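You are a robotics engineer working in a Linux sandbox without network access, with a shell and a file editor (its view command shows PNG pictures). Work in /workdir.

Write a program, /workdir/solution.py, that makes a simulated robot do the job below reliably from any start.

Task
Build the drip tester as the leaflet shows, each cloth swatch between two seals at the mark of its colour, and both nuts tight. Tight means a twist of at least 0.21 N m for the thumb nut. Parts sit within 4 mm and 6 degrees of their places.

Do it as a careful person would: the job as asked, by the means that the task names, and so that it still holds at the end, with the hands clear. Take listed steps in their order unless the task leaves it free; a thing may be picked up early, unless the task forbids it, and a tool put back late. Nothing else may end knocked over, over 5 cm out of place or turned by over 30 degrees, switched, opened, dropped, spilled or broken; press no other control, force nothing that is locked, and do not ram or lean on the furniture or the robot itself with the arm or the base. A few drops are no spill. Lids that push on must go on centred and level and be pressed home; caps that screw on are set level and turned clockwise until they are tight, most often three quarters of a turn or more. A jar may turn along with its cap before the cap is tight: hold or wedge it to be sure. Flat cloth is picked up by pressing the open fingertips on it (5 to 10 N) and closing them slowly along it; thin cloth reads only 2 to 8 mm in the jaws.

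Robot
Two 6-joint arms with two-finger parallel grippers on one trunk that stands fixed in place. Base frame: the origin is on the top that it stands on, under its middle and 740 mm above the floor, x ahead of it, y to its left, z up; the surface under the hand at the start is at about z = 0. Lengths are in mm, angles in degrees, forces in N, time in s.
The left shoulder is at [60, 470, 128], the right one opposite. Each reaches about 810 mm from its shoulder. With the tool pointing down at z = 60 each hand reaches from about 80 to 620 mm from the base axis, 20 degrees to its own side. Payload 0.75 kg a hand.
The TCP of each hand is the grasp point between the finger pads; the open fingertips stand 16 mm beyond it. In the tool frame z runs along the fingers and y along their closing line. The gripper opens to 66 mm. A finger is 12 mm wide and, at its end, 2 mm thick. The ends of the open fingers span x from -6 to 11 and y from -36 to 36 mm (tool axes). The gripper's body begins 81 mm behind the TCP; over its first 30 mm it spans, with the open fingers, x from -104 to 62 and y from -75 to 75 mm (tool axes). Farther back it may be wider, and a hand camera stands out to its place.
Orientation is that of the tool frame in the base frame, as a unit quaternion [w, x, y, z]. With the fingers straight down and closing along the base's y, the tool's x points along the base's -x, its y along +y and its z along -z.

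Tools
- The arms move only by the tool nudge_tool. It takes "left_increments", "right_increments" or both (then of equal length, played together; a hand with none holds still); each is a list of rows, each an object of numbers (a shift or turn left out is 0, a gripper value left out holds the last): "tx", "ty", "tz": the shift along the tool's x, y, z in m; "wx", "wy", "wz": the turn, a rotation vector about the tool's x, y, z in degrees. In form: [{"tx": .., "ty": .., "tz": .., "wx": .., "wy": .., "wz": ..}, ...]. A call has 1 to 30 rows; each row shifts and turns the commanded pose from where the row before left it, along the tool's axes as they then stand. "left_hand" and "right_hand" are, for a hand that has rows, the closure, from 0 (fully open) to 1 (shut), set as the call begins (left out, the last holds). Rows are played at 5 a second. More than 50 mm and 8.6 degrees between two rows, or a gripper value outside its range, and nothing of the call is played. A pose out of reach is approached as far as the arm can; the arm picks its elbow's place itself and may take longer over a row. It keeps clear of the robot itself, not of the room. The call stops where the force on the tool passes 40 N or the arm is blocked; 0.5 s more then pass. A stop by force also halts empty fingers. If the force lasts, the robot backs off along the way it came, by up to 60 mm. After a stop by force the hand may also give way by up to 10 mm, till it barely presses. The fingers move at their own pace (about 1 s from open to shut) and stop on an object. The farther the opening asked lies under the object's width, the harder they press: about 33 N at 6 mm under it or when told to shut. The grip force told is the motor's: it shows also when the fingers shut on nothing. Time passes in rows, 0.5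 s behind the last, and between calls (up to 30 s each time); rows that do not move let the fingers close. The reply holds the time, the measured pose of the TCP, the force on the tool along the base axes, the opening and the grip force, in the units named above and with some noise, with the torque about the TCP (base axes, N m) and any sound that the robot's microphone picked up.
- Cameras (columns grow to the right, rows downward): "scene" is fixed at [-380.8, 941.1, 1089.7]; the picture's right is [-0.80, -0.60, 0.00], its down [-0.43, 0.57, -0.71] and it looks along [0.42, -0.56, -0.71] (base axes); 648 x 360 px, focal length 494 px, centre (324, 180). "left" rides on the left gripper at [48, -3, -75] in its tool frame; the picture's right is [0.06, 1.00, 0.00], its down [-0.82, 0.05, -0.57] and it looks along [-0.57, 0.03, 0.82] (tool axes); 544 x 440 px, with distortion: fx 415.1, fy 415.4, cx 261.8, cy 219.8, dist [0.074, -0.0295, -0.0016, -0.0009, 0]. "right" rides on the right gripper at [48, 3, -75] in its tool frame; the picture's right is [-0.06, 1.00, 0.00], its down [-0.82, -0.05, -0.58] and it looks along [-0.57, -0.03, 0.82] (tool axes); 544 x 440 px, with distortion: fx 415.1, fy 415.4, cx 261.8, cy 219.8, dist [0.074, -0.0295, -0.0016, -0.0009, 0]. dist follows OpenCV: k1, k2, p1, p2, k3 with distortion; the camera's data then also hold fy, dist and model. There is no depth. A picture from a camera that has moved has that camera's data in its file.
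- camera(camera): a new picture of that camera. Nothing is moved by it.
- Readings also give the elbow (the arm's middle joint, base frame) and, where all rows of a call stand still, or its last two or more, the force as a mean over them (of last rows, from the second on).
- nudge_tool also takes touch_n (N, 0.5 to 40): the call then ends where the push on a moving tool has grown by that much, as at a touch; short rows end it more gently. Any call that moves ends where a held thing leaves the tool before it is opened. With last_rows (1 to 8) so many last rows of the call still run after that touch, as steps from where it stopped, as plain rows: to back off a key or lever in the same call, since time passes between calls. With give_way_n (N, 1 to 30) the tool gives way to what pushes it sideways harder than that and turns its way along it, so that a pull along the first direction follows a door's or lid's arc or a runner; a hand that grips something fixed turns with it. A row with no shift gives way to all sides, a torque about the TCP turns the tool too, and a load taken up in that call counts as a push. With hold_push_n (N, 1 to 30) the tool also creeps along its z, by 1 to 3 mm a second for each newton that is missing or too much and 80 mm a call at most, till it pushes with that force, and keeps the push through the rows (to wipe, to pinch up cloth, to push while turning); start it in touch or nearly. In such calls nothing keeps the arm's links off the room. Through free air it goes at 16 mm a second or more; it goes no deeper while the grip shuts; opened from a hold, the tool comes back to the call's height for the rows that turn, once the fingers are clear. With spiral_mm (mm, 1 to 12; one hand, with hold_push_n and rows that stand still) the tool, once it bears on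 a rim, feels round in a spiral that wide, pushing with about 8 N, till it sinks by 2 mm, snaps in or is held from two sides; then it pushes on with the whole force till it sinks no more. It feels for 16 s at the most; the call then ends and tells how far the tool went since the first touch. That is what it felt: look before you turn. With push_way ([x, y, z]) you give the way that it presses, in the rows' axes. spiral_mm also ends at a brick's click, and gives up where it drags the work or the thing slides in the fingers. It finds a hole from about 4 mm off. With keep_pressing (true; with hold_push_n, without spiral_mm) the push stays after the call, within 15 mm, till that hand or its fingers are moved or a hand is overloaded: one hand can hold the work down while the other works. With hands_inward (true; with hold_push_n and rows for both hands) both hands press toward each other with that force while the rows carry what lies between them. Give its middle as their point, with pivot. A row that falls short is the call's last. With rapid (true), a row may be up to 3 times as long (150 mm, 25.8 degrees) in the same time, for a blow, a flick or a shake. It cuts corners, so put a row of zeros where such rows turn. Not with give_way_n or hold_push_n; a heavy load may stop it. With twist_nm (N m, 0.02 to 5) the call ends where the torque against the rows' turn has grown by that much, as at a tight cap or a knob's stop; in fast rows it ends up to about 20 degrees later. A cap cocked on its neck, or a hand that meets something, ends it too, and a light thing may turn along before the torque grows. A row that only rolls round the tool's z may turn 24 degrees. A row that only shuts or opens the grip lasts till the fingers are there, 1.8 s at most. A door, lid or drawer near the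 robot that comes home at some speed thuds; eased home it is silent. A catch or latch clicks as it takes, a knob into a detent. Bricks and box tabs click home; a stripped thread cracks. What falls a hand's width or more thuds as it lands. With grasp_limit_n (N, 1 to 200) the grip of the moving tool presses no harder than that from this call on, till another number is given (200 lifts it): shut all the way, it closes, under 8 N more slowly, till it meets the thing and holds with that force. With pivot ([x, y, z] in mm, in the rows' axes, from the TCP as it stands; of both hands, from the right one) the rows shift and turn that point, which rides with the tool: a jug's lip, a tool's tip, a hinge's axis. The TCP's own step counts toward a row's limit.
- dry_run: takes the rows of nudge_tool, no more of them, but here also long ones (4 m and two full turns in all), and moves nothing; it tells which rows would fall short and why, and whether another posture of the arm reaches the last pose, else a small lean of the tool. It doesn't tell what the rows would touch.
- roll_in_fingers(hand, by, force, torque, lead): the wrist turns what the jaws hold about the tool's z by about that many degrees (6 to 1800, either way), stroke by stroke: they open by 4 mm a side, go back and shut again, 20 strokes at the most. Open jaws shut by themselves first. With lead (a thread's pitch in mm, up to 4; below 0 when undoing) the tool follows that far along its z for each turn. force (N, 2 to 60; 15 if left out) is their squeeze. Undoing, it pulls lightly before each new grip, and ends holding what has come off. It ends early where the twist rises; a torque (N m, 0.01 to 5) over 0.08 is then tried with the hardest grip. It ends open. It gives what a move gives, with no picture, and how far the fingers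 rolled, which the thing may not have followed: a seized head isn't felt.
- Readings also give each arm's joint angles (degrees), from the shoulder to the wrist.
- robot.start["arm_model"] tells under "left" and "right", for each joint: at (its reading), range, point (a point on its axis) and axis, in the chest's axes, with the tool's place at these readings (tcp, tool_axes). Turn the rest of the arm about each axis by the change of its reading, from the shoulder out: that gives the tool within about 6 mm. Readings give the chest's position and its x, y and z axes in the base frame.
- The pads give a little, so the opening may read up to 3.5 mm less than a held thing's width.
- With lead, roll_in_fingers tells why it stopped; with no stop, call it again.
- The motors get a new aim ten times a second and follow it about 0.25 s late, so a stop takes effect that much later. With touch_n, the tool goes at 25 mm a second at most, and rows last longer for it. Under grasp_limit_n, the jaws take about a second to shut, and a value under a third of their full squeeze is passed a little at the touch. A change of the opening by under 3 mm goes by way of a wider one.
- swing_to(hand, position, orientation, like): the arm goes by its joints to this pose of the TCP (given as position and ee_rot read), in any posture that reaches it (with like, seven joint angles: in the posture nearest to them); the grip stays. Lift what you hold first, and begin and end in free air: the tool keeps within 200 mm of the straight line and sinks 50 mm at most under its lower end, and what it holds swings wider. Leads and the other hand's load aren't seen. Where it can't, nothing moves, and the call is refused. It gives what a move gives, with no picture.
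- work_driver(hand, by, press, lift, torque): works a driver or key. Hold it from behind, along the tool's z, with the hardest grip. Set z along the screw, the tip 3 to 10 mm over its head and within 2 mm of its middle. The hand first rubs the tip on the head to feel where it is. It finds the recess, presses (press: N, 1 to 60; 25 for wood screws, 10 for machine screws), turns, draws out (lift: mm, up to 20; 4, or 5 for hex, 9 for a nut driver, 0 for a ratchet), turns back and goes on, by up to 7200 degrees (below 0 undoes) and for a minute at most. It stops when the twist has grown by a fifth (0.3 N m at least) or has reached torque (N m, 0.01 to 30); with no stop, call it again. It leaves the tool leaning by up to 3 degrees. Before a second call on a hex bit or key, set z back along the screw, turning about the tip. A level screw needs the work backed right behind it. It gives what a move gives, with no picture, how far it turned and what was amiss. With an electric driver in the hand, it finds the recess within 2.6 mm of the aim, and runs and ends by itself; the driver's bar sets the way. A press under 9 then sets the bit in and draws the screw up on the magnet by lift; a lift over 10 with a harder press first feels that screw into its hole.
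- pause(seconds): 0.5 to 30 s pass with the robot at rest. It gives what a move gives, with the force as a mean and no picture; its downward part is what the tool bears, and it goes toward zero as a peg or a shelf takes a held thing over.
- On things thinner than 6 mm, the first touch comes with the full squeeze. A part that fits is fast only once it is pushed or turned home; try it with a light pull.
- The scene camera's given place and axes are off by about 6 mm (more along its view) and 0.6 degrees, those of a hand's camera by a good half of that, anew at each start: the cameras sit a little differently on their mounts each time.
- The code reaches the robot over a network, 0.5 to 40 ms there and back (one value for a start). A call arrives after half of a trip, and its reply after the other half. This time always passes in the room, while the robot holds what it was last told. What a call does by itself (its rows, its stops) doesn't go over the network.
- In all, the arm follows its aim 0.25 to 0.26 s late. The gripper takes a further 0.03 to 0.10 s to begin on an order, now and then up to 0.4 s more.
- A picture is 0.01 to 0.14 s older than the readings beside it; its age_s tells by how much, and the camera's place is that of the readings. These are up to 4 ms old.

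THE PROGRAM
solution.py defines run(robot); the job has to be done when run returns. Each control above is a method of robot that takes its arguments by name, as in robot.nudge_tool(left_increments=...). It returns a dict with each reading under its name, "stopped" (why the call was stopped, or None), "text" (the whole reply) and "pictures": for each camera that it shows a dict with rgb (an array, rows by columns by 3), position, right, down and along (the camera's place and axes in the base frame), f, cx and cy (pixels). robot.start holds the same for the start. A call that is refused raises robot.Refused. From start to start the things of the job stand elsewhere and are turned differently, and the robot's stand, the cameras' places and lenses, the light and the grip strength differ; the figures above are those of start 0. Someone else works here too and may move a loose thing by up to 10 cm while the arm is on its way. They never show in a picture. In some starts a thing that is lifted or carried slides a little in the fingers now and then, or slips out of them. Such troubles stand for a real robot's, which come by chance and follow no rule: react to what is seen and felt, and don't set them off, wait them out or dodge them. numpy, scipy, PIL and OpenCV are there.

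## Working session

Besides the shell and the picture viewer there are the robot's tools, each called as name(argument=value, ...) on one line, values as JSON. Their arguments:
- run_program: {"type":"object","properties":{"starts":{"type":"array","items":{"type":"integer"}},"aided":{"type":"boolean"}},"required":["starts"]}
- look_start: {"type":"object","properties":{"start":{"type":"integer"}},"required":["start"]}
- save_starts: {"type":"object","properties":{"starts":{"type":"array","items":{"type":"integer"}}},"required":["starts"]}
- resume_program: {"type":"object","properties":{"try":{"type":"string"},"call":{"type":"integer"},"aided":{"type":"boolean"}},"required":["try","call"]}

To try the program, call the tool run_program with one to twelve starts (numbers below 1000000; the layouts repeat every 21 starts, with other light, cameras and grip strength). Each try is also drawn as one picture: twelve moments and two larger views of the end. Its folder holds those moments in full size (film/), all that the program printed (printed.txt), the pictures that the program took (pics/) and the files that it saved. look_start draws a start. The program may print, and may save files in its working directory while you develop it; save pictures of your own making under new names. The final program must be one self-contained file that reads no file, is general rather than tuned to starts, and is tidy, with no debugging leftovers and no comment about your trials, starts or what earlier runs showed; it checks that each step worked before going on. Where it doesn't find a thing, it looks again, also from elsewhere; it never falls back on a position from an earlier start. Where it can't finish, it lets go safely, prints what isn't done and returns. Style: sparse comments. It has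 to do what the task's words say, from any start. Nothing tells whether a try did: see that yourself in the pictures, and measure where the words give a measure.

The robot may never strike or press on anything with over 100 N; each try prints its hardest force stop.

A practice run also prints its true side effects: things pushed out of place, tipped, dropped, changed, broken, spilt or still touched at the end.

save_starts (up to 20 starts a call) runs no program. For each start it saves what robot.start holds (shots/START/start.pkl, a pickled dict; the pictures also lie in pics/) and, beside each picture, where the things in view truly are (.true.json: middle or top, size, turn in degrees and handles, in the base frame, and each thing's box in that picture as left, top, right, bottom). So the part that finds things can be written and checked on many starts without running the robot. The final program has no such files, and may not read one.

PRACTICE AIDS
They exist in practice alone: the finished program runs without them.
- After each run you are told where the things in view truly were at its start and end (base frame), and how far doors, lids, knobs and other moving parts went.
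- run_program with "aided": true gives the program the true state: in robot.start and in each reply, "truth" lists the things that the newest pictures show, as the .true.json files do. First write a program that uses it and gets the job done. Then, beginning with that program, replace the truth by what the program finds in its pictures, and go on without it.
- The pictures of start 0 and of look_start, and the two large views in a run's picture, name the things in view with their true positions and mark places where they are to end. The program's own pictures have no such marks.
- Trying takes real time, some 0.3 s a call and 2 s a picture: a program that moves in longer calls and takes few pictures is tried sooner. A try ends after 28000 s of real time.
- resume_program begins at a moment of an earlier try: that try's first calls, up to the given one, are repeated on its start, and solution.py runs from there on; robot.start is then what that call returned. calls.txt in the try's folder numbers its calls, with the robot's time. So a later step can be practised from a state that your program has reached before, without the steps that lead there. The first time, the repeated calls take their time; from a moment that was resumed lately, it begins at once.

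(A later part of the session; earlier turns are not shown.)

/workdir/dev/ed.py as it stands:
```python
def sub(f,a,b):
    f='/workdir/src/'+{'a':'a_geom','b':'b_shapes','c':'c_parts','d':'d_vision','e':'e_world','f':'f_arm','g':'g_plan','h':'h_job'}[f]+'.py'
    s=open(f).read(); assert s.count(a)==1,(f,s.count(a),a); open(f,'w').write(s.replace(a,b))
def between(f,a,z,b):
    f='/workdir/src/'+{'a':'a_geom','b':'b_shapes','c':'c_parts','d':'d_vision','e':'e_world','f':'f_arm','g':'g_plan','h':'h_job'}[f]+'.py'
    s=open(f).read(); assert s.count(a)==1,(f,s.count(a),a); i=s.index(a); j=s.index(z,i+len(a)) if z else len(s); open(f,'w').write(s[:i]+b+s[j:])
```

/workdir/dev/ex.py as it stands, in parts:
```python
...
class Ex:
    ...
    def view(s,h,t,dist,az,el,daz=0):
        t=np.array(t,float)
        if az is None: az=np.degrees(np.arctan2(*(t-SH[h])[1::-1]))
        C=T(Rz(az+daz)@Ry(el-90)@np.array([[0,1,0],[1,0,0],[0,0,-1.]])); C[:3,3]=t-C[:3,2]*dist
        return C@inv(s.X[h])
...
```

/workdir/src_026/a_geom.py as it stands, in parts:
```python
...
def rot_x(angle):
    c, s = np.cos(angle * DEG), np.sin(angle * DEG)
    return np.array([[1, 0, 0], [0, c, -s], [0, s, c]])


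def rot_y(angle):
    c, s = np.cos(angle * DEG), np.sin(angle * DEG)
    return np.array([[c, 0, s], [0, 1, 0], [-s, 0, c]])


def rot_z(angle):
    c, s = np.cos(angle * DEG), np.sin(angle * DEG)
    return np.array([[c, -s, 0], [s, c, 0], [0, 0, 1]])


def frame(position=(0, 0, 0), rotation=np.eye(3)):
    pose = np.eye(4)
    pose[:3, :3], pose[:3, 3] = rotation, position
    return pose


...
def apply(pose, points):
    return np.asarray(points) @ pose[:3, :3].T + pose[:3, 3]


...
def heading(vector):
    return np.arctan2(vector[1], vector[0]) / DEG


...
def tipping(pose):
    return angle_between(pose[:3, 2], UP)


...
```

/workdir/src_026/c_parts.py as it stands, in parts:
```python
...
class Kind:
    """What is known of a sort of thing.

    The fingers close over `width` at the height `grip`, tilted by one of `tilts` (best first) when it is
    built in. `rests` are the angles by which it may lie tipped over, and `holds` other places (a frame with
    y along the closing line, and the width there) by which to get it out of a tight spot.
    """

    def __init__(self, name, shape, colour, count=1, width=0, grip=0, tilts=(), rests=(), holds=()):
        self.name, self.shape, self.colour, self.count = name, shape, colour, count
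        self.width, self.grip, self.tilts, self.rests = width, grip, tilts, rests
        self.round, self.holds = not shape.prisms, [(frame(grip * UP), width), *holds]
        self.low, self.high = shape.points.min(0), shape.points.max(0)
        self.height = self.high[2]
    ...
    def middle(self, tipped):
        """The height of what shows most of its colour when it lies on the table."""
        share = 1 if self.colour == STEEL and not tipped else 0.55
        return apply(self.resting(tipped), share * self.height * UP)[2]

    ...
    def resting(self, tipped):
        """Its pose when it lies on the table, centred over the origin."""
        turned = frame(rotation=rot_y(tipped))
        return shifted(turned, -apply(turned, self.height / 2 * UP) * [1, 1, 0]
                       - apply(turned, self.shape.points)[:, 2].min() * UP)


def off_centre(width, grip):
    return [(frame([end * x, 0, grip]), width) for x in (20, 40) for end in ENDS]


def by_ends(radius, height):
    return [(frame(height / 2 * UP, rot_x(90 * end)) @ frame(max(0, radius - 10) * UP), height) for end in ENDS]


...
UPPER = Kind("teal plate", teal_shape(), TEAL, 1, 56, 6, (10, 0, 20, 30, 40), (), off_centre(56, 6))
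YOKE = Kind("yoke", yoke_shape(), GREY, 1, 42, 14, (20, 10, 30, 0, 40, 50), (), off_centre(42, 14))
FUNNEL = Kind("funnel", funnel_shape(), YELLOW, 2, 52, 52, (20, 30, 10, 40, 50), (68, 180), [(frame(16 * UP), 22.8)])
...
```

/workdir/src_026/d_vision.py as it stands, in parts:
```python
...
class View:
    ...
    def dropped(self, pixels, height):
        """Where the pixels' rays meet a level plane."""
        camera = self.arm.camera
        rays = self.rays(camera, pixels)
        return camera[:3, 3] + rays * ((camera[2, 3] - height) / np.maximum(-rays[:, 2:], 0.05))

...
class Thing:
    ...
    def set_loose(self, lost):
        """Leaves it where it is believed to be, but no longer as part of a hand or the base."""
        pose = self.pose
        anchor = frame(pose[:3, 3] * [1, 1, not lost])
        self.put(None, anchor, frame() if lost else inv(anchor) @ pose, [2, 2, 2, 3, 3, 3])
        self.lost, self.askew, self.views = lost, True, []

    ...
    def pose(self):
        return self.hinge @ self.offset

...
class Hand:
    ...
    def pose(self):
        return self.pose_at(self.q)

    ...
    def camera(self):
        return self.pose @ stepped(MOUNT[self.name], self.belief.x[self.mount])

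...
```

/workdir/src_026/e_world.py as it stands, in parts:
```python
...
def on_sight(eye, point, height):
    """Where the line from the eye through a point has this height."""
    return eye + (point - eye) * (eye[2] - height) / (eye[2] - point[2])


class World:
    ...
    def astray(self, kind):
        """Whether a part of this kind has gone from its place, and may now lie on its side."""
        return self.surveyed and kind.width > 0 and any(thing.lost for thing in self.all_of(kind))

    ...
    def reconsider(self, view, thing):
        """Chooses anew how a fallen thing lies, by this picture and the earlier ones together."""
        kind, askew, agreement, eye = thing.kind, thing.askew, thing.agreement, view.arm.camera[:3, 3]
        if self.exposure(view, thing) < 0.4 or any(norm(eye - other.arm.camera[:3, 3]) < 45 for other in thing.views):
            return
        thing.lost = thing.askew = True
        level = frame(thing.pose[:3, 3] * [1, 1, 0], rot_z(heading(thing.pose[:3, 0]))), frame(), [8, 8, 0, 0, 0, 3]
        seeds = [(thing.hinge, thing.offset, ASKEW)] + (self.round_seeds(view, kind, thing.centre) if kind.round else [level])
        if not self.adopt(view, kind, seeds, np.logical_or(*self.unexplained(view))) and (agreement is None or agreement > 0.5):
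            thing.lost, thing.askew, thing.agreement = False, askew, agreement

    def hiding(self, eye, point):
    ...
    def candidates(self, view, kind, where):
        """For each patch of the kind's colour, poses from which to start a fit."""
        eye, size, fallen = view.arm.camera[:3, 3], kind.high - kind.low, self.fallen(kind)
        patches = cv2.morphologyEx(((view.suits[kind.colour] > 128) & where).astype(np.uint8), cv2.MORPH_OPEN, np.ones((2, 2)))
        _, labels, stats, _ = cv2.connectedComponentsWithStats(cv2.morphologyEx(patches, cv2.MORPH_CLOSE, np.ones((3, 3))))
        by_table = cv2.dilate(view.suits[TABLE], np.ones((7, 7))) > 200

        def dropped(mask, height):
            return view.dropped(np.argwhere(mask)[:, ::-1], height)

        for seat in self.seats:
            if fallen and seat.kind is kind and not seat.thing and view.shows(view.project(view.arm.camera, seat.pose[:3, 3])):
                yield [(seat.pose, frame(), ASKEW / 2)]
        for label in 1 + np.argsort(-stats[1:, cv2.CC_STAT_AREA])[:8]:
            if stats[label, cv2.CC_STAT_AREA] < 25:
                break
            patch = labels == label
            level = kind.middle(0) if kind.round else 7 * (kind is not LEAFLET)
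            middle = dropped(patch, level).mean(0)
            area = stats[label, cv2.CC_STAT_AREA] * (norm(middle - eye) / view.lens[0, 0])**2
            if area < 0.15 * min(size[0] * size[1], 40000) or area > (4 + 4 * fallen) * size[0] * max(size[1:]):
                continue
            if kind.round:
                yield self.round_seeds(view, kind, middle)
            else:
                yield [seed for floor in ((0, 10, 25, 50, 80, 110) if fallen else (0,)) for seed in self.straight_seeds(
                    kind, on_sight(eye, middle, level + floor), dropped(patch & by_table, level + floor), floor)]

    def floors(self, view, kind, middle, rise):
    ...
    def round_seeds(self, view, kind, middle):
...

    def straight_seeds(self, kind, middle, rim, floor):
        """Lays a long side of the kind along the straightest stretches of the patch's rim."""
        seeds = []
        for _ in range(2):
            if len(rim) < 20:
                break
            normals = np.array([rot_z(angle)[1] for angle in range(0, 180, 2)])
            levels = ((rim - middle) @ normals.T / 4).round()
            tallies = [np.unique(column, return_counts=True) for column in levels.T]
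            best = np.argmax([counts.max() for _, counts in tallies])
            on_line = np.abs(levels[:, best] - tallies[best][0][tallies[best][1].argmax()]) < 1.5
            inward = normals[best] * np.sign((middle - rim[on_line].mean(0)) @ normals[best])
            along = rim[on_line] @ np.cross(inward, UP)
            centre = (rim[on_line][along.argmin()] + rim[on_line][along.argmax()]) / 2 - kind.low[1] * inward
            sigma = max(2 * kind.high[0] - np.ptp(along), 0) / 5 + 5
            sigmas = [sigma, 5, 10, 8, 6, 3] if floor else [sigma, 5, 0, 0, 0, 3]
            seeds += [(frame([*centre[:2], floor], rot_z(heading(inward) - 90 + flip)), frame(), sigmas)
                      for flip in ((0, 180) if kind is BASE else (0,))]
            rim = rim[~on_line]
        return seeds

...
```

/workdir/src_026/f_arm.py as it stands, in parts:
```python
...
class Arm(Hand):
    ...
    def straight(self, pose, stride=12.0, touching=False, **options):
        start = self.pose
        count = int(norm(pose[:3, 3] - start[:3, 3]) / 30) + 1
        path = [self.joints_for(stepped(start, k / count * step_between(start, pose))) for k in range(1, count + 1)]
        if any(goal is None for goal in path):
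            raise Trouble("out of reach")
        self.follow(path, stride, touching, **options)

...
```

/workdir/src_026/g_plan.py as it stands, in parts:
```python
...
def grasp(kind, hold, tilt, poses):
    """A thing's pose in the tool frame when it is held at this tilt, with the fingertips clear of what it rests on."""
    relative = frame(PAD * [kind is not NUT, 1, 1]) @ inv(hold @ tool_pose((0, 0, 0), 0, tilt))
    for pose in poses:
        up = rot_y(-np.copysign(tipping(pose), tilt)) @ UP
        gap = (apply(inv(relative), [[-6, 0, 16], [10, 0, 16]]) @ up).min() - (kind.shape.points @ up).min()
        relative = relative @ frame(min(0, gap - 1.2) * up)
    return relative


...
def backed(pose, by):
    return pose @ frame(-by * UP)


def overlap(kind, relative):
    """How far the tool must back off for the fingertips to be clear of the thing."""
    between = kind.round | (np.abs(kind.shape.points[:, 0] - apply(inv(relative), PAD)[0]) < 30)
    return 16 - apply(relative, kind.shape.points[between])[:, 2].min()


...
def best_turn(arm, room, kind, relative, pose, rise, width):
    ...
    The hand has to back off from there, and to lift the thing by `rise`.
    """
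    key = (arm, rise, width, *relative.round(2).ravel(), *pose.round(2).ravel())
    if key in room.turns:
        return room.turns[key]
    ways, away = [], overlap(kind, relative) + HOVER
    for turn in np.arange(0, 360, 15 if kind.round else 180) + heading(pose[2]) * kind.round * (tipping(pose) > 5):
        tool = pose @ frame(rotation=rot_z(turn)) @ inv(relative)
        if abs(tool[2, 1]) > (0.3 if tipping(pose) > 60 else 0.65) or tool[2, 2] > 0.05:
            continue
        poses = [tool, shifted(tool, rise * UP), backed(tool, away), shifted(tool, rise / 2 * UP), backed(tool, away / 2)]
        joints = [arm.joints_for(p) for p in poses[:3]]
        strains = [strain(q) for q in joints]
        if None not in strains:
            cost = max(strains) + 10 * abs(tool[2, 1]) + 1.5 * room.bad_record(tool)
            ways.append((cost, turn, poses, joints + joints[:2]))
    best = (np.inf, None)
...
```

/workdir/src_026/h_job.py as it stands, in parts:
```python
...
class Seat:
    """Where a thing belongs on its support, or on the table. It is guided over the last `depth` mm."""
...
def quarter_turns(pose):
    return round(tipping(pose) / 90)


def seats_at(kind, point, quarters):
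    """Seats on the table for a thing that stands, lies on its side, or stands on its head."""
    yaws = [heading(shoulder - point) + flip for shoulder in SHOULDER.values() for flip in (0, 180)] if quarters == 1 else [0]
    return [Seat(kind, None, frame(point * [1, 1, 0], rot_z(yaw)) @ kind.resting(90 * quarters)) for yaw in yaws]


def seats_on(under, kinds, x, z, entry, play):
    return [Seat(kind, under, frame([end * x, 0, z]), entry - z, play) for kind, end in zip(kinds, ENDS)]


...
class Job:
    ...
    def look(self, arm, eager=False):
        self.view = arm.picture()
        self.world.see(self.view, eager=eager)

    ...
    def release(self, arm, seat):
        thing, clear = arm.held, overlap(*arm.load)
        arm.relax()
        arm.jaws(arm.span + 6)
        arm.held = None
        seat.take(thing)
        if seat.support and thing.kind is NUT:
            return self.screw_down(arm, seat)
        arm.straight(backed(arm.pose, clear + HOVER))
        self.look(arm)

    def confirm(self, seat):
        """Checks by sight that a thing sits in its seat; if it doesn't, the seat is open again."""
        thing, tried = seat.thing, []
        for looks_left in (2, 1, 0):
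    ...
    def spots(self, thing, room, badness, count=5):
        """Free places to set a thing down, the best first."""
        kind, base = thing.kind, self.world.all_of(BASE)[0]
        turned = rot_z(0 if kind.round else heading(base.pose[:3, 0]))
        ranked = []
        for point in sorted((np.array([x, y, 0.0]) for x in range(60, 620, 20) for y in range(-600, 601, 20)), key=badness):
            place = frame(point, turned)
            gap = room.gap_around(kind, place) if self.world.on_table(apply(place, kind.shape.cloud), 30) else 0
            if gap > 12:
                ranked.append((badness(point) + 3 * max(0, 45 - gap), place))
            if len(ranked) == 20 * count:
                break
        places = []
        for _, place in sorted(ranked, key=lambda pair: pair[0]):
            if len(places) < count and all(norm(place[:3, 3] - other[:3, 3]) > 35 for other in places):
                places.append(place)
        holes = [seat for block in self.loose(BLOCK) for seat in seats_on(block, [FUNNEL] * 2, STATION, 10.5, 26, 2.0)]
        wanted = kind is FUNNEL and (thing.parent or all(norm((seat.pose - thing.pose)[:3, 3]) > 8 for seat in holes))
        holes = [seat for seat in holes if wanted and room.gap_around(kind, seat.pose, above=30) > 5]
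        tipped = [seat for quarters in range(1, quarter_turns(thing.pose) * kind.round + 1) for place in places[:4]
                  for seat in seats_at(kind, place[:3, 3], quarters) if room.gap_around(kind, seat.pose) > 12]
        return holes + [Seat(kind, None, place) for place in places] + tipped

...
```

```bash
cd /workdir/dev && python - <<'E'
from ed import *
sub('c','''built in. `rests` are the angles by which it may lie tipped over, and `holds` other places (a frame with
    y along the closing line, and the width there) by which to get it out of a tight spot.''','''built in. `rests` are the angles by which it may lie tipped over, a flat thing about its length. `holds` are
    other places (a frame with y along the closing line, and the width there) by which to right it or free it.''')
sub('c','turned = frame(rotation=rot_y(tipped))','turned = frame(rotation=rot_y(tipped) @ rot_z(0 if self.round else 90))')
sub('c','''def by_ends(radius, height):
    return [(frame(height / 2 * UP, rot_x(90 * end)) @ frame(max(0, radius - 10) * UP), height) for end in ENDS]
''','''def by_ends(radius, height, floor=0):
    return [(frame((floor + height / 2) * UP, rot_x(90 * end)) @ frame(max(0, radius - 10) * UP), height) for end in ENDS]


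def by_collars(width):
    return [(frame([end * STATION, 0, 0], rot_z(90)), width) for end in ENDS]
''')
sub('c','''(20, 10, 30, 0, 40, 50), (), off_centre(42, 14))''','''(20, 10, 30, 0, 40, 50), (85, 180),
            by_collars(38.6) + by_ends(21, 6.3, 10.7) + off_centre(42, 14))''')
sub('g','up = rot_y(-np.copysign(tipping(pose), tilt)) @ UP','up = hold[:3, :3] @ rot_y(-np.copysign(tipping(pose), tilt)) @ UP')
sub('g','(0.3 if tipping(pose) > 60 else 0.65)','(0.3 if tipping(pose) > 60 else 0.65 if kind.round else 0.78)')
sub('g','''    between = kind.round | (np.abs(kind.shape.points[:, 0] - apply(inv(relative), PAD)[0]) < 30)
    return 16 - apply(relative, kind.shape.points[between])[:, 2].min()''','''    between = kind.round | (np.abs(kind.shape.cloud[:, 0] - apply(inv(relative), PAD)[0]) < 30)
    return 16 - apply(relative, kind.shape.cloud[between])[:, 2].min()''')
sub('h','''    """Seats on the table for a thing that stands, lies on its side, or stands on its head."""
    yaws = [heading(shoulder - point) + flip for shoulder in SHOULDER.values() for flip in (0, 180)] if quarters == 1 else [0]
    return [Seat(kind, None, frame(point * [1, 1, 0], rot_z(yaw)) @ kind.resting(90 * quarters)) for yaw in yaws]
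''','''    """Seats on the table for a thing that stands, lies on its side, or stands on its head.

    A flat thing on its edge is only leant over till it settles on its foot by itself.
    """
    tipped = 90 * quarters or 42 * (not kind.round)
    yaws = [heading(shoulder - point) + flip for shoulder in SHOULDER.values() for flip in (0, 180)] if tipped % 180 else [0]
    return [Seat(kind, None, frame(point * [1, 1, 0], rot_z(yaw)) @ kind.resting(tipped)) for yaw in yaws]
''')
sub('h','''        tipped = [seat for quarters in range(1, quarter_turns(thing.pose) * kind.round + 1) for place in places[:4]
''','''        turns = quarter_turns(thing.pose) * bool(kind.rests)
        tipped = [seat for quarters in range(kind.round or not turns, turns + 1) for place in places[:4]
''')
sub('h','''        arm.straight(backed(arm.pose, clear + HOVER))
        self.look(arm)

    def confirm''','''        arm.straight(backed(arm.pose, clear + HOVER))
        if tipping(seat.pose) > 30 and not thing.kind.round:
            thing.set_loose(lost=True)
        self.look(arm)

    def confirm''')
sub('e','''        level = frame(thing.pose[:3, 3] * [1, 1, 0], rot_z(heading(thing.pose[:3, 0]))), frame(), [8, 8, 0, 0, 0, 3]
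        seeds = [(thing.hinge, thing.offset, ASKEW)] + (self.round_seeds(view, kind, thing.centre) if kind.round else [level])
''','''        seeds = [(thing.hinge, thing.offset, ASKEW)] + (
            self.round_seeds(view, kind, thing.centre) if kind.round
            else self.flat_seeds(view, kind, thing.centre, heading(thing.pose[:3, 0]), 0, (0, *kind.rests)))
''')
sub('e','''                yield [seed for floor in ((0, 10, 25, 50, 80, 110) if fallen else (0,)) for seed in self.straight_seeds(
                    kind, on_sight(eye, middle, level + floor), dropped(patch & by_table, level + floor), floor)]
''','''                yield [seed for floor in ((0, 10, 25, 50, 80, 110) if fallen else (0,)) for seed in self.straight_seeds(
                    view, kind, on_sight(eye, middle, level + floor), dropped(patch & by_table, level + floor), floor)]
''')
sub('e','''    def straight_seeds(self, kind, middle, rim, floor):''','''    def flat_seeds(self, view, kind, middle, yaw, floor, rests):
        """Poses of a flat thing that is seen at `middle` with its length along `yaw`."""
        return [(frame(on_sight(view.arm.camera[:3, 3], middle, floor + kind.middle(tipped)) - kind.middle(tipped) * UP,
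                       rot_z(yaw + 90 * side)), kind.resting(tipped), ASKEW if floor or tipped % 180 else [8, 8, 0, 0, 0, 3])
                for tipped in rests for side in ENDS[:2 if tipped % 180 else 1]]

    def straight_seeds(self, view, kind, middle, rim, floor):''')
sub('e','''                      for flip in ((0, 180) if kind is BASE else (0,))]
''','''                      for flip in ((0, 180) if kind is BASE else (0,))]
            seeds += self.flat_seeds(view, kind, middle, heading(inward) - 90, floor, kind.rests * self.astray(kind))
''')
E
export OMP_NUM_THREADS=1 OPENBLAS_NUM_THREADS=1; V=1 python d3.py 26_118 799 801 803 26_118 966 968 970 21_88 667 669 671 21_89 592 594 596 | cut -c1-150 | grep -v "^      " ; V=1 python d3.py 26_118 799 801 | cut -c1-150 | head -30
```

```text
26_118 799 1.2s ('yoke', [453.0, -227.0, 17.0], 'c', [453.0, -227.0, 8.0], 'tip 180', '0.95', 1)
26_118 801 0.3s ('yoke', [453.0, -227.0, 17.0], 'c', [453.0, -227.0, 8.0], 'tip 180', '0.96', 2)
26_118 803 0.2s ('yoke', [453.0, -227.0, 17.0], 'c', [453.0, -227.0, 8.0], 'tip 180', '0.89', 3)
26_118 966 1.8s ('yoke', [185.0, 113.0, 0.0], 'c', [185.0, 113.0, 8.0], 'tip 0', '0.93', 1)
26_118 968 0.7s ('yoke', [185.0, 113.0, 0.0], 'c', [185.0, 113.0, 9.0], 'tip 0', '0.90', 2)
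26_118 970 0.7s ('yoke', [185.0, 113.0, 0.0], 'c', [185.0, 113.0, 9.0], 'tip 0', '0.94', 3)
21_88 667 0.8s ('yoke', [426.0, -207.0, 0.0], 'c', [426.0, -207.0, 8.0], 'tip 0', 'lost', 0)
21_88 669 0.8s ('yoke', [485.0, -277.0, 21.0], 'c', [477.0, -281.0, 21.0], 'tip 89', '0.63', 1)
21_88 671 0.5s ('yoke', [484.0, -276.0, 23.0], 'c', [477.0, -280.0, 23.0], 'tip 89', '0.96', 2)
21_89 592 1.1s ('yoke', [338.0, -523.0, 0.0], 'c', [338.0, -523.0, 8.0], 'tip 0', '0.99', 1)
      yoke [ 453. -227.    8.] tip 180 ag 0.95 n 129 ev 57 merit 0.95 0 True
      yoke [ 453. -227.    8.] tip 180 ag 0.95 n 131 ev 57 merit 0.95 0 True
      yoke [ 451. -228.    8.] tip 0 ag 0.71 n 129 ev 25 merit 0.71 0 True
      yoke [ 451. -228.    8.] tip 0 ag 0.73 n 128 ev 26 merit 0.73 0 True
      yoke [ 452. -227.   14.] tip 176 ag 0.96 n 101 ev 72 merit 0.96 0 True
      yoke [ 452. -227.   13.] tip 175 ag 0.97 n 104 ev 74 merit 0.97 0 True
      yoke [ 452. -227.    2.] tip 1 ag 0.95 n 105 ev 40 merit 0.95 0 False
      yoke [ 453. -226.   -0.] tip 1 ag 0.88 n 106 ev 34 merit 0.88 0 False
      yoke [ 449. -230.   28.] tip 171 ag 0.67 n 102 ev 6 merit 0.67 0 False
      yoke [ 449. -229.   28.] tip 171 ag 0.68 n 126 ev 19 merit 0.68 0 False
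      yoke [ 453. -227.    1.] tip 5 ag 0.89 n 108 ev 38 merit 0.89 0 False
26_118 799 1.2s ('yoke', [453.0, -227.0, 17.0], 'c', [453.0, -227.0, 8.0], 'tip 180', '0.95', 1)
      yoke [ 453. -227.    8.] tip 180 ag 0.96 n 109 ev 58 merit 0.95 1 True
      yoke [ 451. -228.    9.] tip 0 ag 0.82 n 106 ev 25 merit 0.77 1 True
26_118 801 0.3s ('yoke', [453.0, -227.0, 17.0], 'c', [453.0, -227.0, 8.0], 'tip 180', '0.96', 2)Traceback (most recent call last):
  File "/workdir/dev/d3.py", line 11, in <module>
    p=list([r for n,_,_,r,_ in L if n==k][0]['pictures'].items())[0]; rr=[r for n,_,_,r,_ in L if n<k and 'left_position' in r][-1]
      ~~~~~~~~~~~~~~~~~~~~~~~~~~~~~~~~~~~~~~~~~~~~~~~~~~~~~~~~~~~^^^
IndexError: list index out of range
```

```bash
cd /workdir/dev && export OMP_NUM_THREADS=1 OPENBLAS_NUM_THREADS=1; grep -E "MOVE|TROUBLE|DROP|FOUND" ../runs/021_start89/trace.txt | tail -22 | cut -c1-130; cat p4.py | head -50
```

```text
 613 TROUBLE the yoke slipped out of the fingers
 617   FOUND yoke [(array([ 359., -502.,    0.]), 'tip 0', '0.83', 1)]
 620   FOUND yoke [(array([ 359., -501.,    0.]), 'tip 0', '0.92', 2)]
 623   FOUND yoke [(array([ 358., -501.,    0.]), 'tip 0', '0.94', 3)]
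 627 MOVE t=806 real=1274 yoke [ 358. -501.    0.] tip 0 right cost 1.2 tilt 20 turn 180  -> teal plate [  0.   0. 120.]
 653 MOVE t=839 real=1323 funnel [468. 231.  -3.] tip 2 left cost 0.3 tilt 20 turn 345  -> yoke [-40.    0.    1.5]
 665 DROP funnel 12 15 [293.  49. 259.]
 665 TROUBLE the funnel slipped out of the fingers
 673   FOUND funnel [(array([142., 147.,   3.]), 'tip 68', '0.90', 1)]
 675   FOUND funnel [(array([142., 147.,   4.]), 'tip 68', '0.92', 2)]
 678   FOUND funnel [(array([142., 146.,   3.]), 'tip 68', '0.91', 3)]
 684 MOVE t=884 real=1385 funnel [348. 506.  -1.] tip 2 left cost 0.3 tilt 20 turn 0  -> yoke [-40.    0.    1.5]
 695 DROP funnel 6 17 [401. 232. 242.]
 695 TROUBLE the funnel slipped out of the fingers
 699   FOUND funnel [(array([491., 398.,   1.]), 'tip 54', '0.54', 1)]
 701   FOUND funnel [(array([510., 415.,  56.]), 'tip 178', '0.94', 2)]
 703   FOUND funnel [(array([511., 414.,  55.]), 'tip 179', '1.00', 3)]
 705 MOVE t=919 real=1432 funnel [142. 146.   3.] tip 68 left cost 1.1 tilt 20 turn 0  -> yoke [-40.    0.    1.5]
1261 MOVE t=954 real=1611 funnel [512. 414.  55.] tip 179 left cost 6.1 tilt 140 turn 95  -> table [469.06 494.22  26.  ]
1279 MOVE t=1011 real=1647 funnel [465. 489.  26.] tip 90 left cost 4.0 tilt 40 turn 0  -> yoke [40.   0.   1.5]
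1339 TROUBLE the funnel does not go in
1392 TROUBLE the funnel does not go in
# plan from a checkpoint till the step is done: p4.py run call [kind flip]
from lib import *
import harness
Arm.allowed=lambda s,p: norm((p[:3,3]-SHOULDER[s.name])[:2])>170 and norm(p[:2,3])>60
def plan(job,n=6):
    step=[st for st in job.steps if not all(s.done for s in st)][0]; out=[]
    while (seats:=[s for s in step if not s.done]) and len(out)<n:
        t0=time.time(); job.examine=lambda *a:0
        try: t,tr,seat=job.next_move(seats)
        except Trouble as e: out.append('FAIL '+str(e)); break
        out.append('%s(%.0f)%s tilt %.0f w%.0f at %s c%.0f -> %s(%.0f) %s [%.0fs]'%(t.kind.name[:4],tipping(t.pose),tr.arm.name[0],angle_between(tr.relative[:3,2],-UP),tr.width,apply(inv(tr.relative),PAD).round(),tr.cost,seat.support.kind.name[:4] if seat.support else '',tipping(seat.pose),seat.pose[:2,3].round(),time.time()-t0))
        seat.take(t); seat.done=True
    return out
if __name__=='__main__':
    job=harness.restore(rundir(sys.argv[1])+'/ck/%04d.pkl'%int(sys.argv[2]))
    job.shunted.clear()
    if len(sys.argv)>3:
        t=[t for t in job.loose(harness.KN[sys.argv[3]])][0]; print(tipping(t.pose))
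        if sys.argv[4]=='flip': t.offset=t.offset@frame(t.kind.height*UP,rot_y(180))
        else: t.put(None,frame(t.pose[:3,3]*[1,1,0]),t.kind.resting(int(sys.argv[4])),[1]*6)
    print('\n'.join(plan(job)))
```

```bash
cd /workdir; ls; wc -l src/*.py; cat dev/cfg.json; diff -r src src_026 | head -200
```

```text
__pycache__
dev
mont.py
pics
runs
shots
sol_022.py
solution.py
src
src_017
src_018
src_019
src_020
src_021
src_022
src_024
src_026
start0
tmp
   172 src/a_geom.py
   163 src/b_shapes.py
   152 src/c_parts.py
   373 src/d_vision.py
   423 src/e_world.py
   187 src/f_arm.py
   275 src/g_plan.py
   603 src/h_job.py
  2348 total
{"limit":3600,"troubles":10,"upset":0.06}
diff -r src/c_parts.py src_026/c_parts.py
76,77c76,77
<     built in. `rests` are the angles by which it may lie tipped over, a flat thing about its length. `holds` are
<     other places (a frame with y along the closing line, and the width there) by which to right it or free it.
---
>     built in. `rests` are the angles by which it may lie tipped over, and `holds` other places (a frame with
>     y along the closing line, and the width there) by which to get it out of a tight spot.
101c101
<         turned = frame(rotation=rot_y(tipped) @ rot_z(0 if self.round else 90))
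---
>         turned = frame(rotation=rot_y(tipped))
110,115c110,111
< def by_ends(radius, height, floor=0):
<     return [(frame((floor + height / 2) * UP, rot_x(90 * end)) @ frame(max(0, radius - 10) * UP), height) for end in ENDS]
< 
< 
< def by_collars(width):
<     return [(frame([end * STATION, 0, 0], rot_z(90)), width) for end in ENDS]
---
> def by_ends(radius, height):
>     return [(frame(height / 2 * UP, rot_x(90 * end)) @ frame(max(0, radius - 10) * UP), height) for end in ENDS]
127,128c123
< YOKE = Kind("yoke", yoke_shape(), GREY, 1, 42, 14, (20, 10, 30, 0, 40, 50), (85, 180),
<             by_collars(38.6) + by_ends(21, 6.3, 10.7) + off_centre(42, 14))
---
> YOKE = Kind("yoke", yoke_shape(), GREY, 1, 42, 14, (20, 10, 30, 0, 40, 50), (), off_centre(42, 14))
diff -r src/e_world.py src_026/e_world.py
168,170c168,169
<         seeds = [(thing.hinge, thing.offset, ASKEW)] + (
<             self.round_seeds(view, kind, thing.centre) if kind.round
<             else self.flat_seeds(view, kind, thing.centre, heading(thing.pose[:3, 0]), 0, (0, *kind.rests)))
---
>         level = frame(thing.pose[:3, 3] * [1, 1, 0], rot_z(heading(thing.pose[:3, 0]))), frame(), [8, 8, 0, 0, 0, 3]
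>         seeds = [(thing.hinge, thing.offset, ASKEW)] + (self.round_seeds(view, kind, thing.centre) if kind.round else [level])
229c228
<                     view, kind, on_sight(eye, middle, level + floor), dropped(patch & by_table, level + floor), floor)]
---
>                     kind, on_sight(eye, middle, level + floor), dropped(patch & by_table, level + floor), floor)]
255,261c254
<     def flat_seeds(self, view, kind, middle, yaw, floor, rests):
<         """Poses of a flat thing that is seen at `middle` with its length along `yaw`."""
<         return [(frame(on_sight(view.arm.camera[:3, 3], middle, floor + kind.middle(tipped)) - kind.middle(tipped) * UP,
<                        rot_z(yaw + 90 * side)), kind.resting(tipped), ASKEW if floor or tipped % 180 else [8, 8, 0, 0, 0, 3])
<                 for tipped in rests for side in ENDS[:2 if tipped % 180 else 1]]
< 
<     def straight_seeds(self, view, kind, middle, rim, floor):
---
>     def straight_seeds(self, kind, middle, rim, floor):
279d271
<             seeds += self.flat_seeds(view, kind, middle, heading(inward) - 90, floor, kind.rests * self.astray(kind))
diff -r src/g_plan.py src_026/g_plan.py
24c24
<         up = hold[:3, :3] @ rot_y(-np.copysign(tipping(pose), tilt)) @ UP
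---
>         up = rot_y(-np.copysign(tipping(pose), tilt)) @ UP
52,53c52,53
<     between = kind.round | (np.abs(kind.shape.cloud[:, 0] - apply(inv(relative), PAD)[0]) < 30)
<     return 16 - apply(relative, kind.shape.cloud[between])[:, 2].min()
---
>     between = kind.round | (np.abs(kind.shape.points[:, 0] - apply(inv(relative), PAD)[0]) < 30)
>     return 16 - apply(relative, kind.shape.points[between])[:, 2].min()
149c149
<         if abs(tool[2, 1]) > (0.3 if tipping(pose) > 60 else 0.65 if kind.round else 0.78) or tool[2, 2] > 0.05:
---
>         if abs(tool[2, 1]) > (0.3 if tipping(pose) > 60 else 0.65) or tool[2, 2] > 0.05:
diff -r src/h_job.py src_026/h_job.py
55,61c55,57
<     """Seats on the table for a thing that stands, lies on its side, or stands on its head.
< 
<     A flat thing on its edge is only leant over till it settles on its foot by itself.
<     """
<     tipped = 90 * quarters or 42 * (not kind.round)
<     yaws = [heading(shoulder - point) + flip for shoulder in SHOULDER.values() for flip in (0, 180)] if tipped % 180 else [0]
<     return [Seat(kind, None, frame(point * [1, 1, 0], rot_z(yaw)) @ kind.resting(tipped)) for yaw in yaws]
---
>     """Seats on the table for a thing that stands, lies on its side, or stands on its head."""
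>     yaws = [heading(shoulder - point) + flip for shoulder in SHOULDER.values() for flip in (0, 180)] if quarters == 1 else [0]
>     return [Seat(kind, None, frame(point * [1, 1, 0], rot_z(yaw)) @ kind.resting(90 * quarters)) for yaw in yaws]
287,288d282
<         if tipping(seat.pose) > 30 and not thing.kind.round:
<             thing.set_loose(lost=True)
424,425c418
<         turns = quarter_turns(thing.pose) * bool(kind.rests)
<         tipped = [seat for quarters in range(kind.round or not turns, turns + 1) for place in places[:4]
---
>         tipped = [seat for quarters in range(1, quarter_turns(thing.pose) * kind.round + 1) for place in places[:4]
```

```bash
cd /workdir; cat src/g_plan.py; cat dev/p4.py
```

```text
# ---------------------------------------------------------------- planning

def box(x, y, z):
    return np.array(list(itertools.product(x, y, z)), float)


FINGER_CORNERS = np.vstack([box((-4, 10), (0, 3), [16]), box((-16, 21), (0, 20), [-25]), box((-24, 30), (0, 24), (-55, -78))])
BODY_CORNERS = [box((-28, 30), (-76, 76), (-125, -78)), box((20, 66), (-14, 14), (-94, -68)),
                box((-106, -28), (-24, 24), (-148, -100)), box((-36, 36), (-36, 36), (-235, -125))]
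FINGER_PLANES, BODY_PLANES = hull(FINGER_CORNERS), [hull(corners) for corners in BODY_CORNERS]
PAD = np.array([2.0, 0, 10])
HOVER, LIFT = 30.0, 25.0


def opening_for(width):
    return min(width + 12, OPEN)


def grasp(kind, hold, tilt, poses):
    """A thing's pose in the tool frame when it is held at this tilt, with the fingertips clear of what it rests on."""
    relative = frame(PAD * [kind is not NUT, 1, 1]) @ inv(hold @ tool_pose((0, 0, 0), 0, tilt))
    for pose in poses:
        up = hold[:3, :3] @ rot_y(-np.copysign(tipping(pose), tilt)) @ UP
        gap = (apply(inv(relative), [[-6, 0, 16], [10, 0, 16]]) @ up).min() - (kind.shape.points @ up).min()
        relative = relative @ frame(min(0, gap - 1.2) * up)
    return relative


def grasps(kind, start, seat):
    """Ways to hold a thing from its pose `start` to a seat: a penalty, its pose in the tool frame, the width held."""
    if seat.support and seat.support.kind is not BLOCK:
        yield from ((rank, grasp(kind, kind.holds[0][0], tilt, [start]), kind.width) for rank, tilt in enumerate(kind.tilts))
        return
    ends = [start, seat.pose]
    leans = {tilt: max(abs(abs(tilt) - tipping(pose)) for pose in ends) for tilt in range(-175, 180, 5)}
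    tilts = sorted((abs(lean - 8) / 12 + (tilt < 0), tilt) for tilt, lean in leans.items()
                   if lean < 62 and (tilt % 10 == 0 or min(leans.values()) > 30))
    for rank, (hold, width) in enumerate(kind.holds):
        if tipping(hold) < 45:
            yield from ((penalty + (5 + rank / 2) * bool(rank), grasp(kind, hold, tilt, ends), width) for penalty, tilt in tilts)
        else:
            yield 6, grasp(kind, hold, 0, []), width


def backed(pose, by):
    return pose @ frame(-by * UP)


def overlap(kind, relative):
    """How far the tool must back off for the fingertips to be clear of the thing."""
    between = kind.round | (np.abs(kind.shape.cloud[:, 0] - apply(inv(relative), PAD)[0]) < 30)
    return 16 - apply(relative, kind.shape.cloud[between])[:, 2].min()


def shadow_gap(kind, pose, points):
    """The least gap between a thing and these points, as seen from above."""
    sides = ConvexHull(apply(pose, kind.shape.points)[:, :2]).equations
    points = points[norm(points[:, :2] - pose[:2, 3], axis=1) < 260]
    return (sides[:, :2] @ points[:, :2].T + sides[:, 2:]).max(0).min(initial=200)


def link_gap(a, b, points):
    shares = np.clip((points - a) @ (b - a) / norm(b - a)**2, 0, 1)
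    return norm(points - a - np.outer(shares, b - a), axis=1).min(initial=np.inf) - 45


class Room:
    """Points on everything that a hand has to keep clear of."""

    def __init__(self, world, without=()):
        things = [thing for thing in world.things if thing not in without and not isinstance(thing.parent, Hand)]
        clouds = {thing: apply(thing.pose, thing.kind.shape.cloud) for thing in things}
        self.cloud = np.vstack([*clouds.values(), *(apply(pose, shape.cloud) for shape, pose in FIXTURES)])
        self.loose = np.vstack([np.zeros((0, 3)), *(clouds[t] for t in things if t.kind.width and not t.parent and not t.lost)])
        self.wall, self.failed, self.turns = world.wall, world.failed, {}

    def bad_record(self, pose):
        """How often a step has failed with the hand in much this pose."""
        return sum(norm(step_between(pose, other) / np.repeat([25, 14], 3)) < 1 for other in self.failed)

    def clearance(self, arm, pose, q, width, load=None):
        """The least gap to the fingers, the rest of the arm or a load, given as (kind, pose in the tool frame)."""
        tips = apply(pose, np.vstack([FINGER_CORNERS + [0, width / 2, 0], FINGER_CORNERS * [1, -1, 1] - [0, width / 2, 0]]))
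        body = apply(pose, np.vstack(BODY_CORNERS))
        carried = apply(pose @ load[1], load[0].shape.points) if load else np.zeros((0, 3))
        lowest = tips[:, 2].min()
        local = (self.cloud - pose[:3, 3]) @ pose[:3, :3]
        near = norm(local + 90 * UP, axis=1) < 260
        gaps = [lowest + 30 * (lowest > 0), body[:, 2].min() - 7, carried[:, 2].min(initial=np.inf),
                -outside(self.wall, np.vstack([tips, body, carried])).max() - 10]
        if near.any():
            gaps += [outside(planes, local[near]).min() - 5 for planes in BODY_PLANES]
            beside = local[near & (self.cloud[:, 2] > lowest - 0.6 - 30 * (load is not None))]
            if len(beside):
                gaps.append(outside(FINGER_PLANES, np.c_[beside[:, 0], np.abs(beside[:, 1]) - width / 2, beside[:, 2]]).min())
            if load:
                gaps.append(outside(load[0].planes, apply(inv(load[1]), local[near])).min())
        shoulder, elbow, wrist = chain(arm.name, q)[2][1:4]
        high = self.cloud[(self.cloud[:, 2] > 100) & (norm(self.cloud[:, :2] - shoulder[:2], axis=1) > 110)]
        return min(*gaps, link_gap(elbow, wrist, high), link_gap(shoulder, elbow, carried))

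    def admits(self, arm, pose, gap, width):
        q = arm.joints_for(pose)
        return strain(q) is not None and self.clearance(arm, pose, q, width, arm.load) > gap

    def covers(self, kind, pose):
        """Whether something loose lies on, or reaches over, a thing at this pose."""
        above = self.loose[:, 2] > apply(pose, kind.shape.points)[:, 2].max() + 2
        return shadow_gap(kind, pose, self.loose[above]) < (1 if kind.height < 10 else -4)

    def way_out(self, arm):
        """The poses by which a hand takes up what it grips: straight up or, from under something, first aside."""

        def gap(poses):
            joints = [arm.joints_for(pose) for pose in poses]
            return min(-99 if q is None else self.clearance(arm, pose, q, arm.width, arm.load) for pose, q in zip(poses, joints))

        def lifts(aside):
            return [shifted(arm.pose, share * aside + rise * UP) for share, rise in ((0.5, 3), (1, 6), (1, LIFT), (1, 50))]

        ways = [lifts(rot_z(angle) @ [45, 0, 0]) for angle in range(0, 360, 30)]
        plain = lifts(np.zeros(3))[2:]
        aside = max(ways, key=lambda way: gap(way) + gap(way[1:]) / 10) if gap(plain) < -2 else None
        return aside[1:3] if aside and gap(aside[1:]) > 0 else plain[:1]

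    def gap_around(self, kind, pose, above=-1.0):
        return shadow_gap(kind, pose, self.cloud[self.cloud[:, 2] > above])


def strain(q):
    """How awkward a posture is; None if it can't be had with room to spare."""
    if q is None or q[2] < 32 or np.any(q < JOINT_MIN + 8) or np.any(q > JOINT_MAX - 6) or q[4] < 12:
        return None
    return max(0, 55 - q[2]) / 15 + (q[3] / 60)**2 + (q[5] / 130)**2 + max(0, 30 - q[4]) / 15


def best_turn(arm, room, kind, relative, pose, rise, width):
    """The cheapest way (cost, turn about the thing's axis) for the hand to hold a thing at `pose`.

    The hand has to back off from there, and to lift the thing by `rise`.
    """
    key = (arm, rise, width, *relative.round(2).ravel(), *pose.round(2).ravel())
    if key in room.turns:
        return room.turns[key]
    ways, away = [], overlap(kind, relative) + HOVER
    for turn in np.arange(0, 360, 15 if kind.round else 180) + heading(pose[2]) * kind.round * (tipping(pose) > 5):
        tool = pose @ frame(rotation=rot_z(turn)) @ inv(relative)
        if abs(tool[2, 1]) > (0.3 if tipping(pose) > 60 else 0.65 if kind.round else 0.78) or tool[2, 2] > 0.05:
            continue
        poses = [tool, shifted(tool, rise * UP), backed(tool, away), shifted(tool, rise / 2 * UP), backed(tool, away / 2)]
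        joints = [arm.joints_for(p) for p in poses[:3]]
        strains = [strain(q) for q in joints]
        if None not in strains:
            cost = max(strains) + 10 * abs(tool[2, 1]) + 1.5 * room.bad_record(tool)
            ways.append((cost, turn, poses, joints + joints[:2]))
    best = (np.inf, None)
    for cost, turn, poses, joints in sorted(ways, key=lambda way: way[0]):
        if cost >= best[0]:
            break
        gap = np.inf
        for p, q in zip(poses, joints):
            gap = min(gap, room.clearance(arm, p, q, width))
            if gap < 0.8:
                break
        else:
            cost += max(0, 12 / (gap + 1) - 1)
            if cost < best[0] and arm.allowed(poses[0]) and arm.allowed(poses[2]):
                best = (cost, turn)
    room.turns[key] = best
    return best


def seat_turn(arm, room, seat):
    return best_turn(arm, room, *arm.load, seat.pose, seat.depth + LIFT, arm.span + 5)


def fouls_gripper(kind, relative, width):
    points = apply(relative, kind.shape.cloud)
    return (min(outside(planes, points).min() for planes in BODY_PLANES) < 5
            or outside(FINGER_PLANES, np.c_[points[:, 0], np.abs(points[:, 1]) - width / 2, points[:, 2]]).min() < -1.5)


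Transfer = collections.namedtuple("Transfer", "cost arm relative turn width", defaults=(np.inf, None, None, None, None))


def cheapest(ways):
    return min(ways, key=lambda way: way[0])


def best_transfer(arms, room, kind, start, seat):
    """The cheapest way to take a thing from the pose `start` to a seat in one go."""
    best = Transfer()
    for penalty, relative, width in () if room.covers(kind, start) else grasps(kind, start, seat):
        for arm in arms if penalty < best.cost and not fouls_gripper(kind, relative, width) else ():
            cost, turn = best_turn(arm, room, kind, relative, start, LIFT, opening_for(width))
            if cost + penalty < best.cost:
                cost += penalty + best_turn(arm, room, kind, relative, seat.pose, seat.depth + LIFT, width + 5)[0]
                best = cheapest([best, Transfer(cost, arm, relative, turn, width)])
    return best


def pushes(arms, world, thing):
    """Strokes (cost, arm, first pose, shift) by which the shut fingers would push a thing toward more room."""
    kind, room, whole = thing.kind, Room(world, [thing]), Room(world)
    points = apply(thing.pose, kind.shape.cloud)
    for angle, far in itertools.product(range(0, 360, 20), (45, 80)):
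        way, across = rot_z(angle).T[:2]
        stages = [shifted(thing.pose, share * far * way) for share in (0, 0.25, 0.5, 0.75, 1)]
        gaps = [room.gap_around(kind, pose, above=points[:, 2].min() + 4) for pose in stages]
        if min(gaps) < min(gaps[0], 3) - 4 or not world.on_table(points + far * way, 15):
            continue
        gain = np.clip(room.gap_around(kind, stages[-1]), -20, 30) + min(gaps[-1], 30)
        sideways = (points - thing.centre) @ across
        for aside, arm, turn, tilt in itertools.product((0, -0.6, 0.6), arms, (0, -45, 45, -90, 90), (0, 25)):
            lane = points[np.abs(sideways - aside * sideways.max()) < 9]
            if not len(lane):
                continue
            tips = np.r_[lane[np.argmin(lane @ way), :2], lane[:, 2].min() + 4]
            touch = backed(tool_pose(tips, heading(tips - SHOULDER[arm.name]) + turn, tilt), 16)
            q = arm.joints_for(touch)
            starts = (shifted(touch, -back * way) for back in (8, 14, 20, 28) if strain(q) is not None)
            start = next((pose for pose in starts if whole.clearance(arm, pose, q, 0) > 2.5), None)
            if start is not None:
                shift = touch[:3, 3] - start[:3, 3] + far * way
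                poses = [shifted(start, by) for by in (0 * UP, 30 * UP, 70 * UP, shift / 3, shift * 2 / 3, shift, shift + 40 * UP)]
                if all(room.admits(arm, pose, 1.5, 0) for pose in poses):
                    yield strain(q) + 4 * abs(aside) + tilt / 25 - gain / 5 + 2 * room.bad_record(start), arm, start, shift


def route(arm, room, goal):
    """Joint readings that lead to `goal` over everything: up, across and down."""
    load, ends = arm.load, (arm.q, goal)
    far = norm(arm.pose_at(goal)[:2, 3] - arm.pose[:2, 3]) > 90
    hang = arm.pose[2, 3] - apply(arm.held.pose, load[0].shape.points)[:, 2].min() if load else 16

    def gap(q):
        return room.clearance(arm, arm.pose_at(q), q, arm.width, load)

    def slack(a, b, margin, floor):
        """0 or more where the way from a to b keeps the margin, -1 where it nearly touches; gives up at `floor`."""
        least = np.inf
        for q in np.linspace(a, b, int(np.abs(b - a) @ [9, 9, 7, 3, 3, 2] / 25) + 2):
            least = min(least, (gap(q) - margin) / max(margin - 3, 6))
            if least <= floor:
                break
        return least

    margins = [min(22, gap(q) - 3) for q in ends]

    @functools.cache
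    def raised(end, height, pull, swing):
        """A posture above one of the ends, and the slack of the way between the two."""
        pose = arm.pose_at(ends[end])
        outward = (pose[:3, 3] - SHOULDER[arm.name]) * [1, 1, 0]
        shares = np.linspace(min(pull, 1 - 230 / norm(outward)), 0.6, 12)
        found = (arm.joints_for(shifted(pose, max(0, height - pose[2, 3]) * UP - share * outward)) for share in shares)
        q = next((q for q in found if strain(q) is not None), ends[end]) + swing * np.eye(6)[0]
        return q, slack(ends[end], q, margins[end], -1)

    detours = list(itertools.product((0, 0.2, 0.4), (0, -10, 10)))
    ways = sorted(itertools.product(150 * far + hang + np.arange(0, 250, 50), detours, detours),
                  key=lambda way: way[0] + sum(500 * pull + 20 * abs(swing) for pull, swing in way[1:]))
    best, path = -1, None
    for height, first, last in ways:
        (up, leaving), (over, arriving) = raised(0, height, *first), raised(1, height, *last)
        if min(leaving, arriving) > best:
            least = min(leaving, arriving, slack(up, over, 22 if far else max(*margins, 8), best))
            if least > best:
                best, path = least + 0.1, [up, over, goal]
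            if best >= 0:
                break
    if path is None:
        raise Trouble("no free way")
    return path
# plan from a checkpoint till the step is done: p4.py run call [kind flip]
from lib import *
import harness
Arm.allowed=lambda s,p: norm((p[:3,3]-SHOULDER[s.name])[:2])>170 and norm(p[:2,3])>60
def plan(job,n=6):
    step=[st for st in job.steps if not all(s.done for s in st)][0]; out=[]
    while (seats:=[s for s in step if not s.done]) and len(out)<n:
        t0=time.time(); job.examine=lambda *a:0
        try: t,tr,seat=job.next_move(seats)
        except Trouble as e: out.append('FAIL '+str(e)); break
        out.append('%s(%.0f)%s tilt %.0f w%.0f at %s c%.0f -> %s(%.0f) %s [%.0fs]'%(t.kind.name[:4],tipping(t.pose),tr.arm.name[0],angle_between(tr.relative[:3,2],-UP),tr.width,apply(inv(tr.relative),PAD).round(),tr.cost,seat.support.kind.name[:4] if seat.support else '',tipping(seat.pose),seat.pose[:2,3].round(),time.time()-t0))
        seat.take(t); seat.done=True
    return out
if __name__=='__main__':
    job=harness.restore(rundir(sys.argv[1])+'/ck/%04d.pkl'%int(sys.argv[2]))
    job.shunted.clear()
    if len(sys.argv)>3:
        t=[t for t in job.loose(harness.KN[sys.argv[3]])][0]; print(tipping(t.pose))
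        if sys.argv[4]=='flip': t.offset=t.offset@frame(t.kind.height*UP,rot_y(180))
        else: t.put(None,frame(t.pose[:3,3]*[1,1,0]),t.kind.resting(int(sys.argv[4])),[1]*6)
    print('\n'.join(plan(job)))
```

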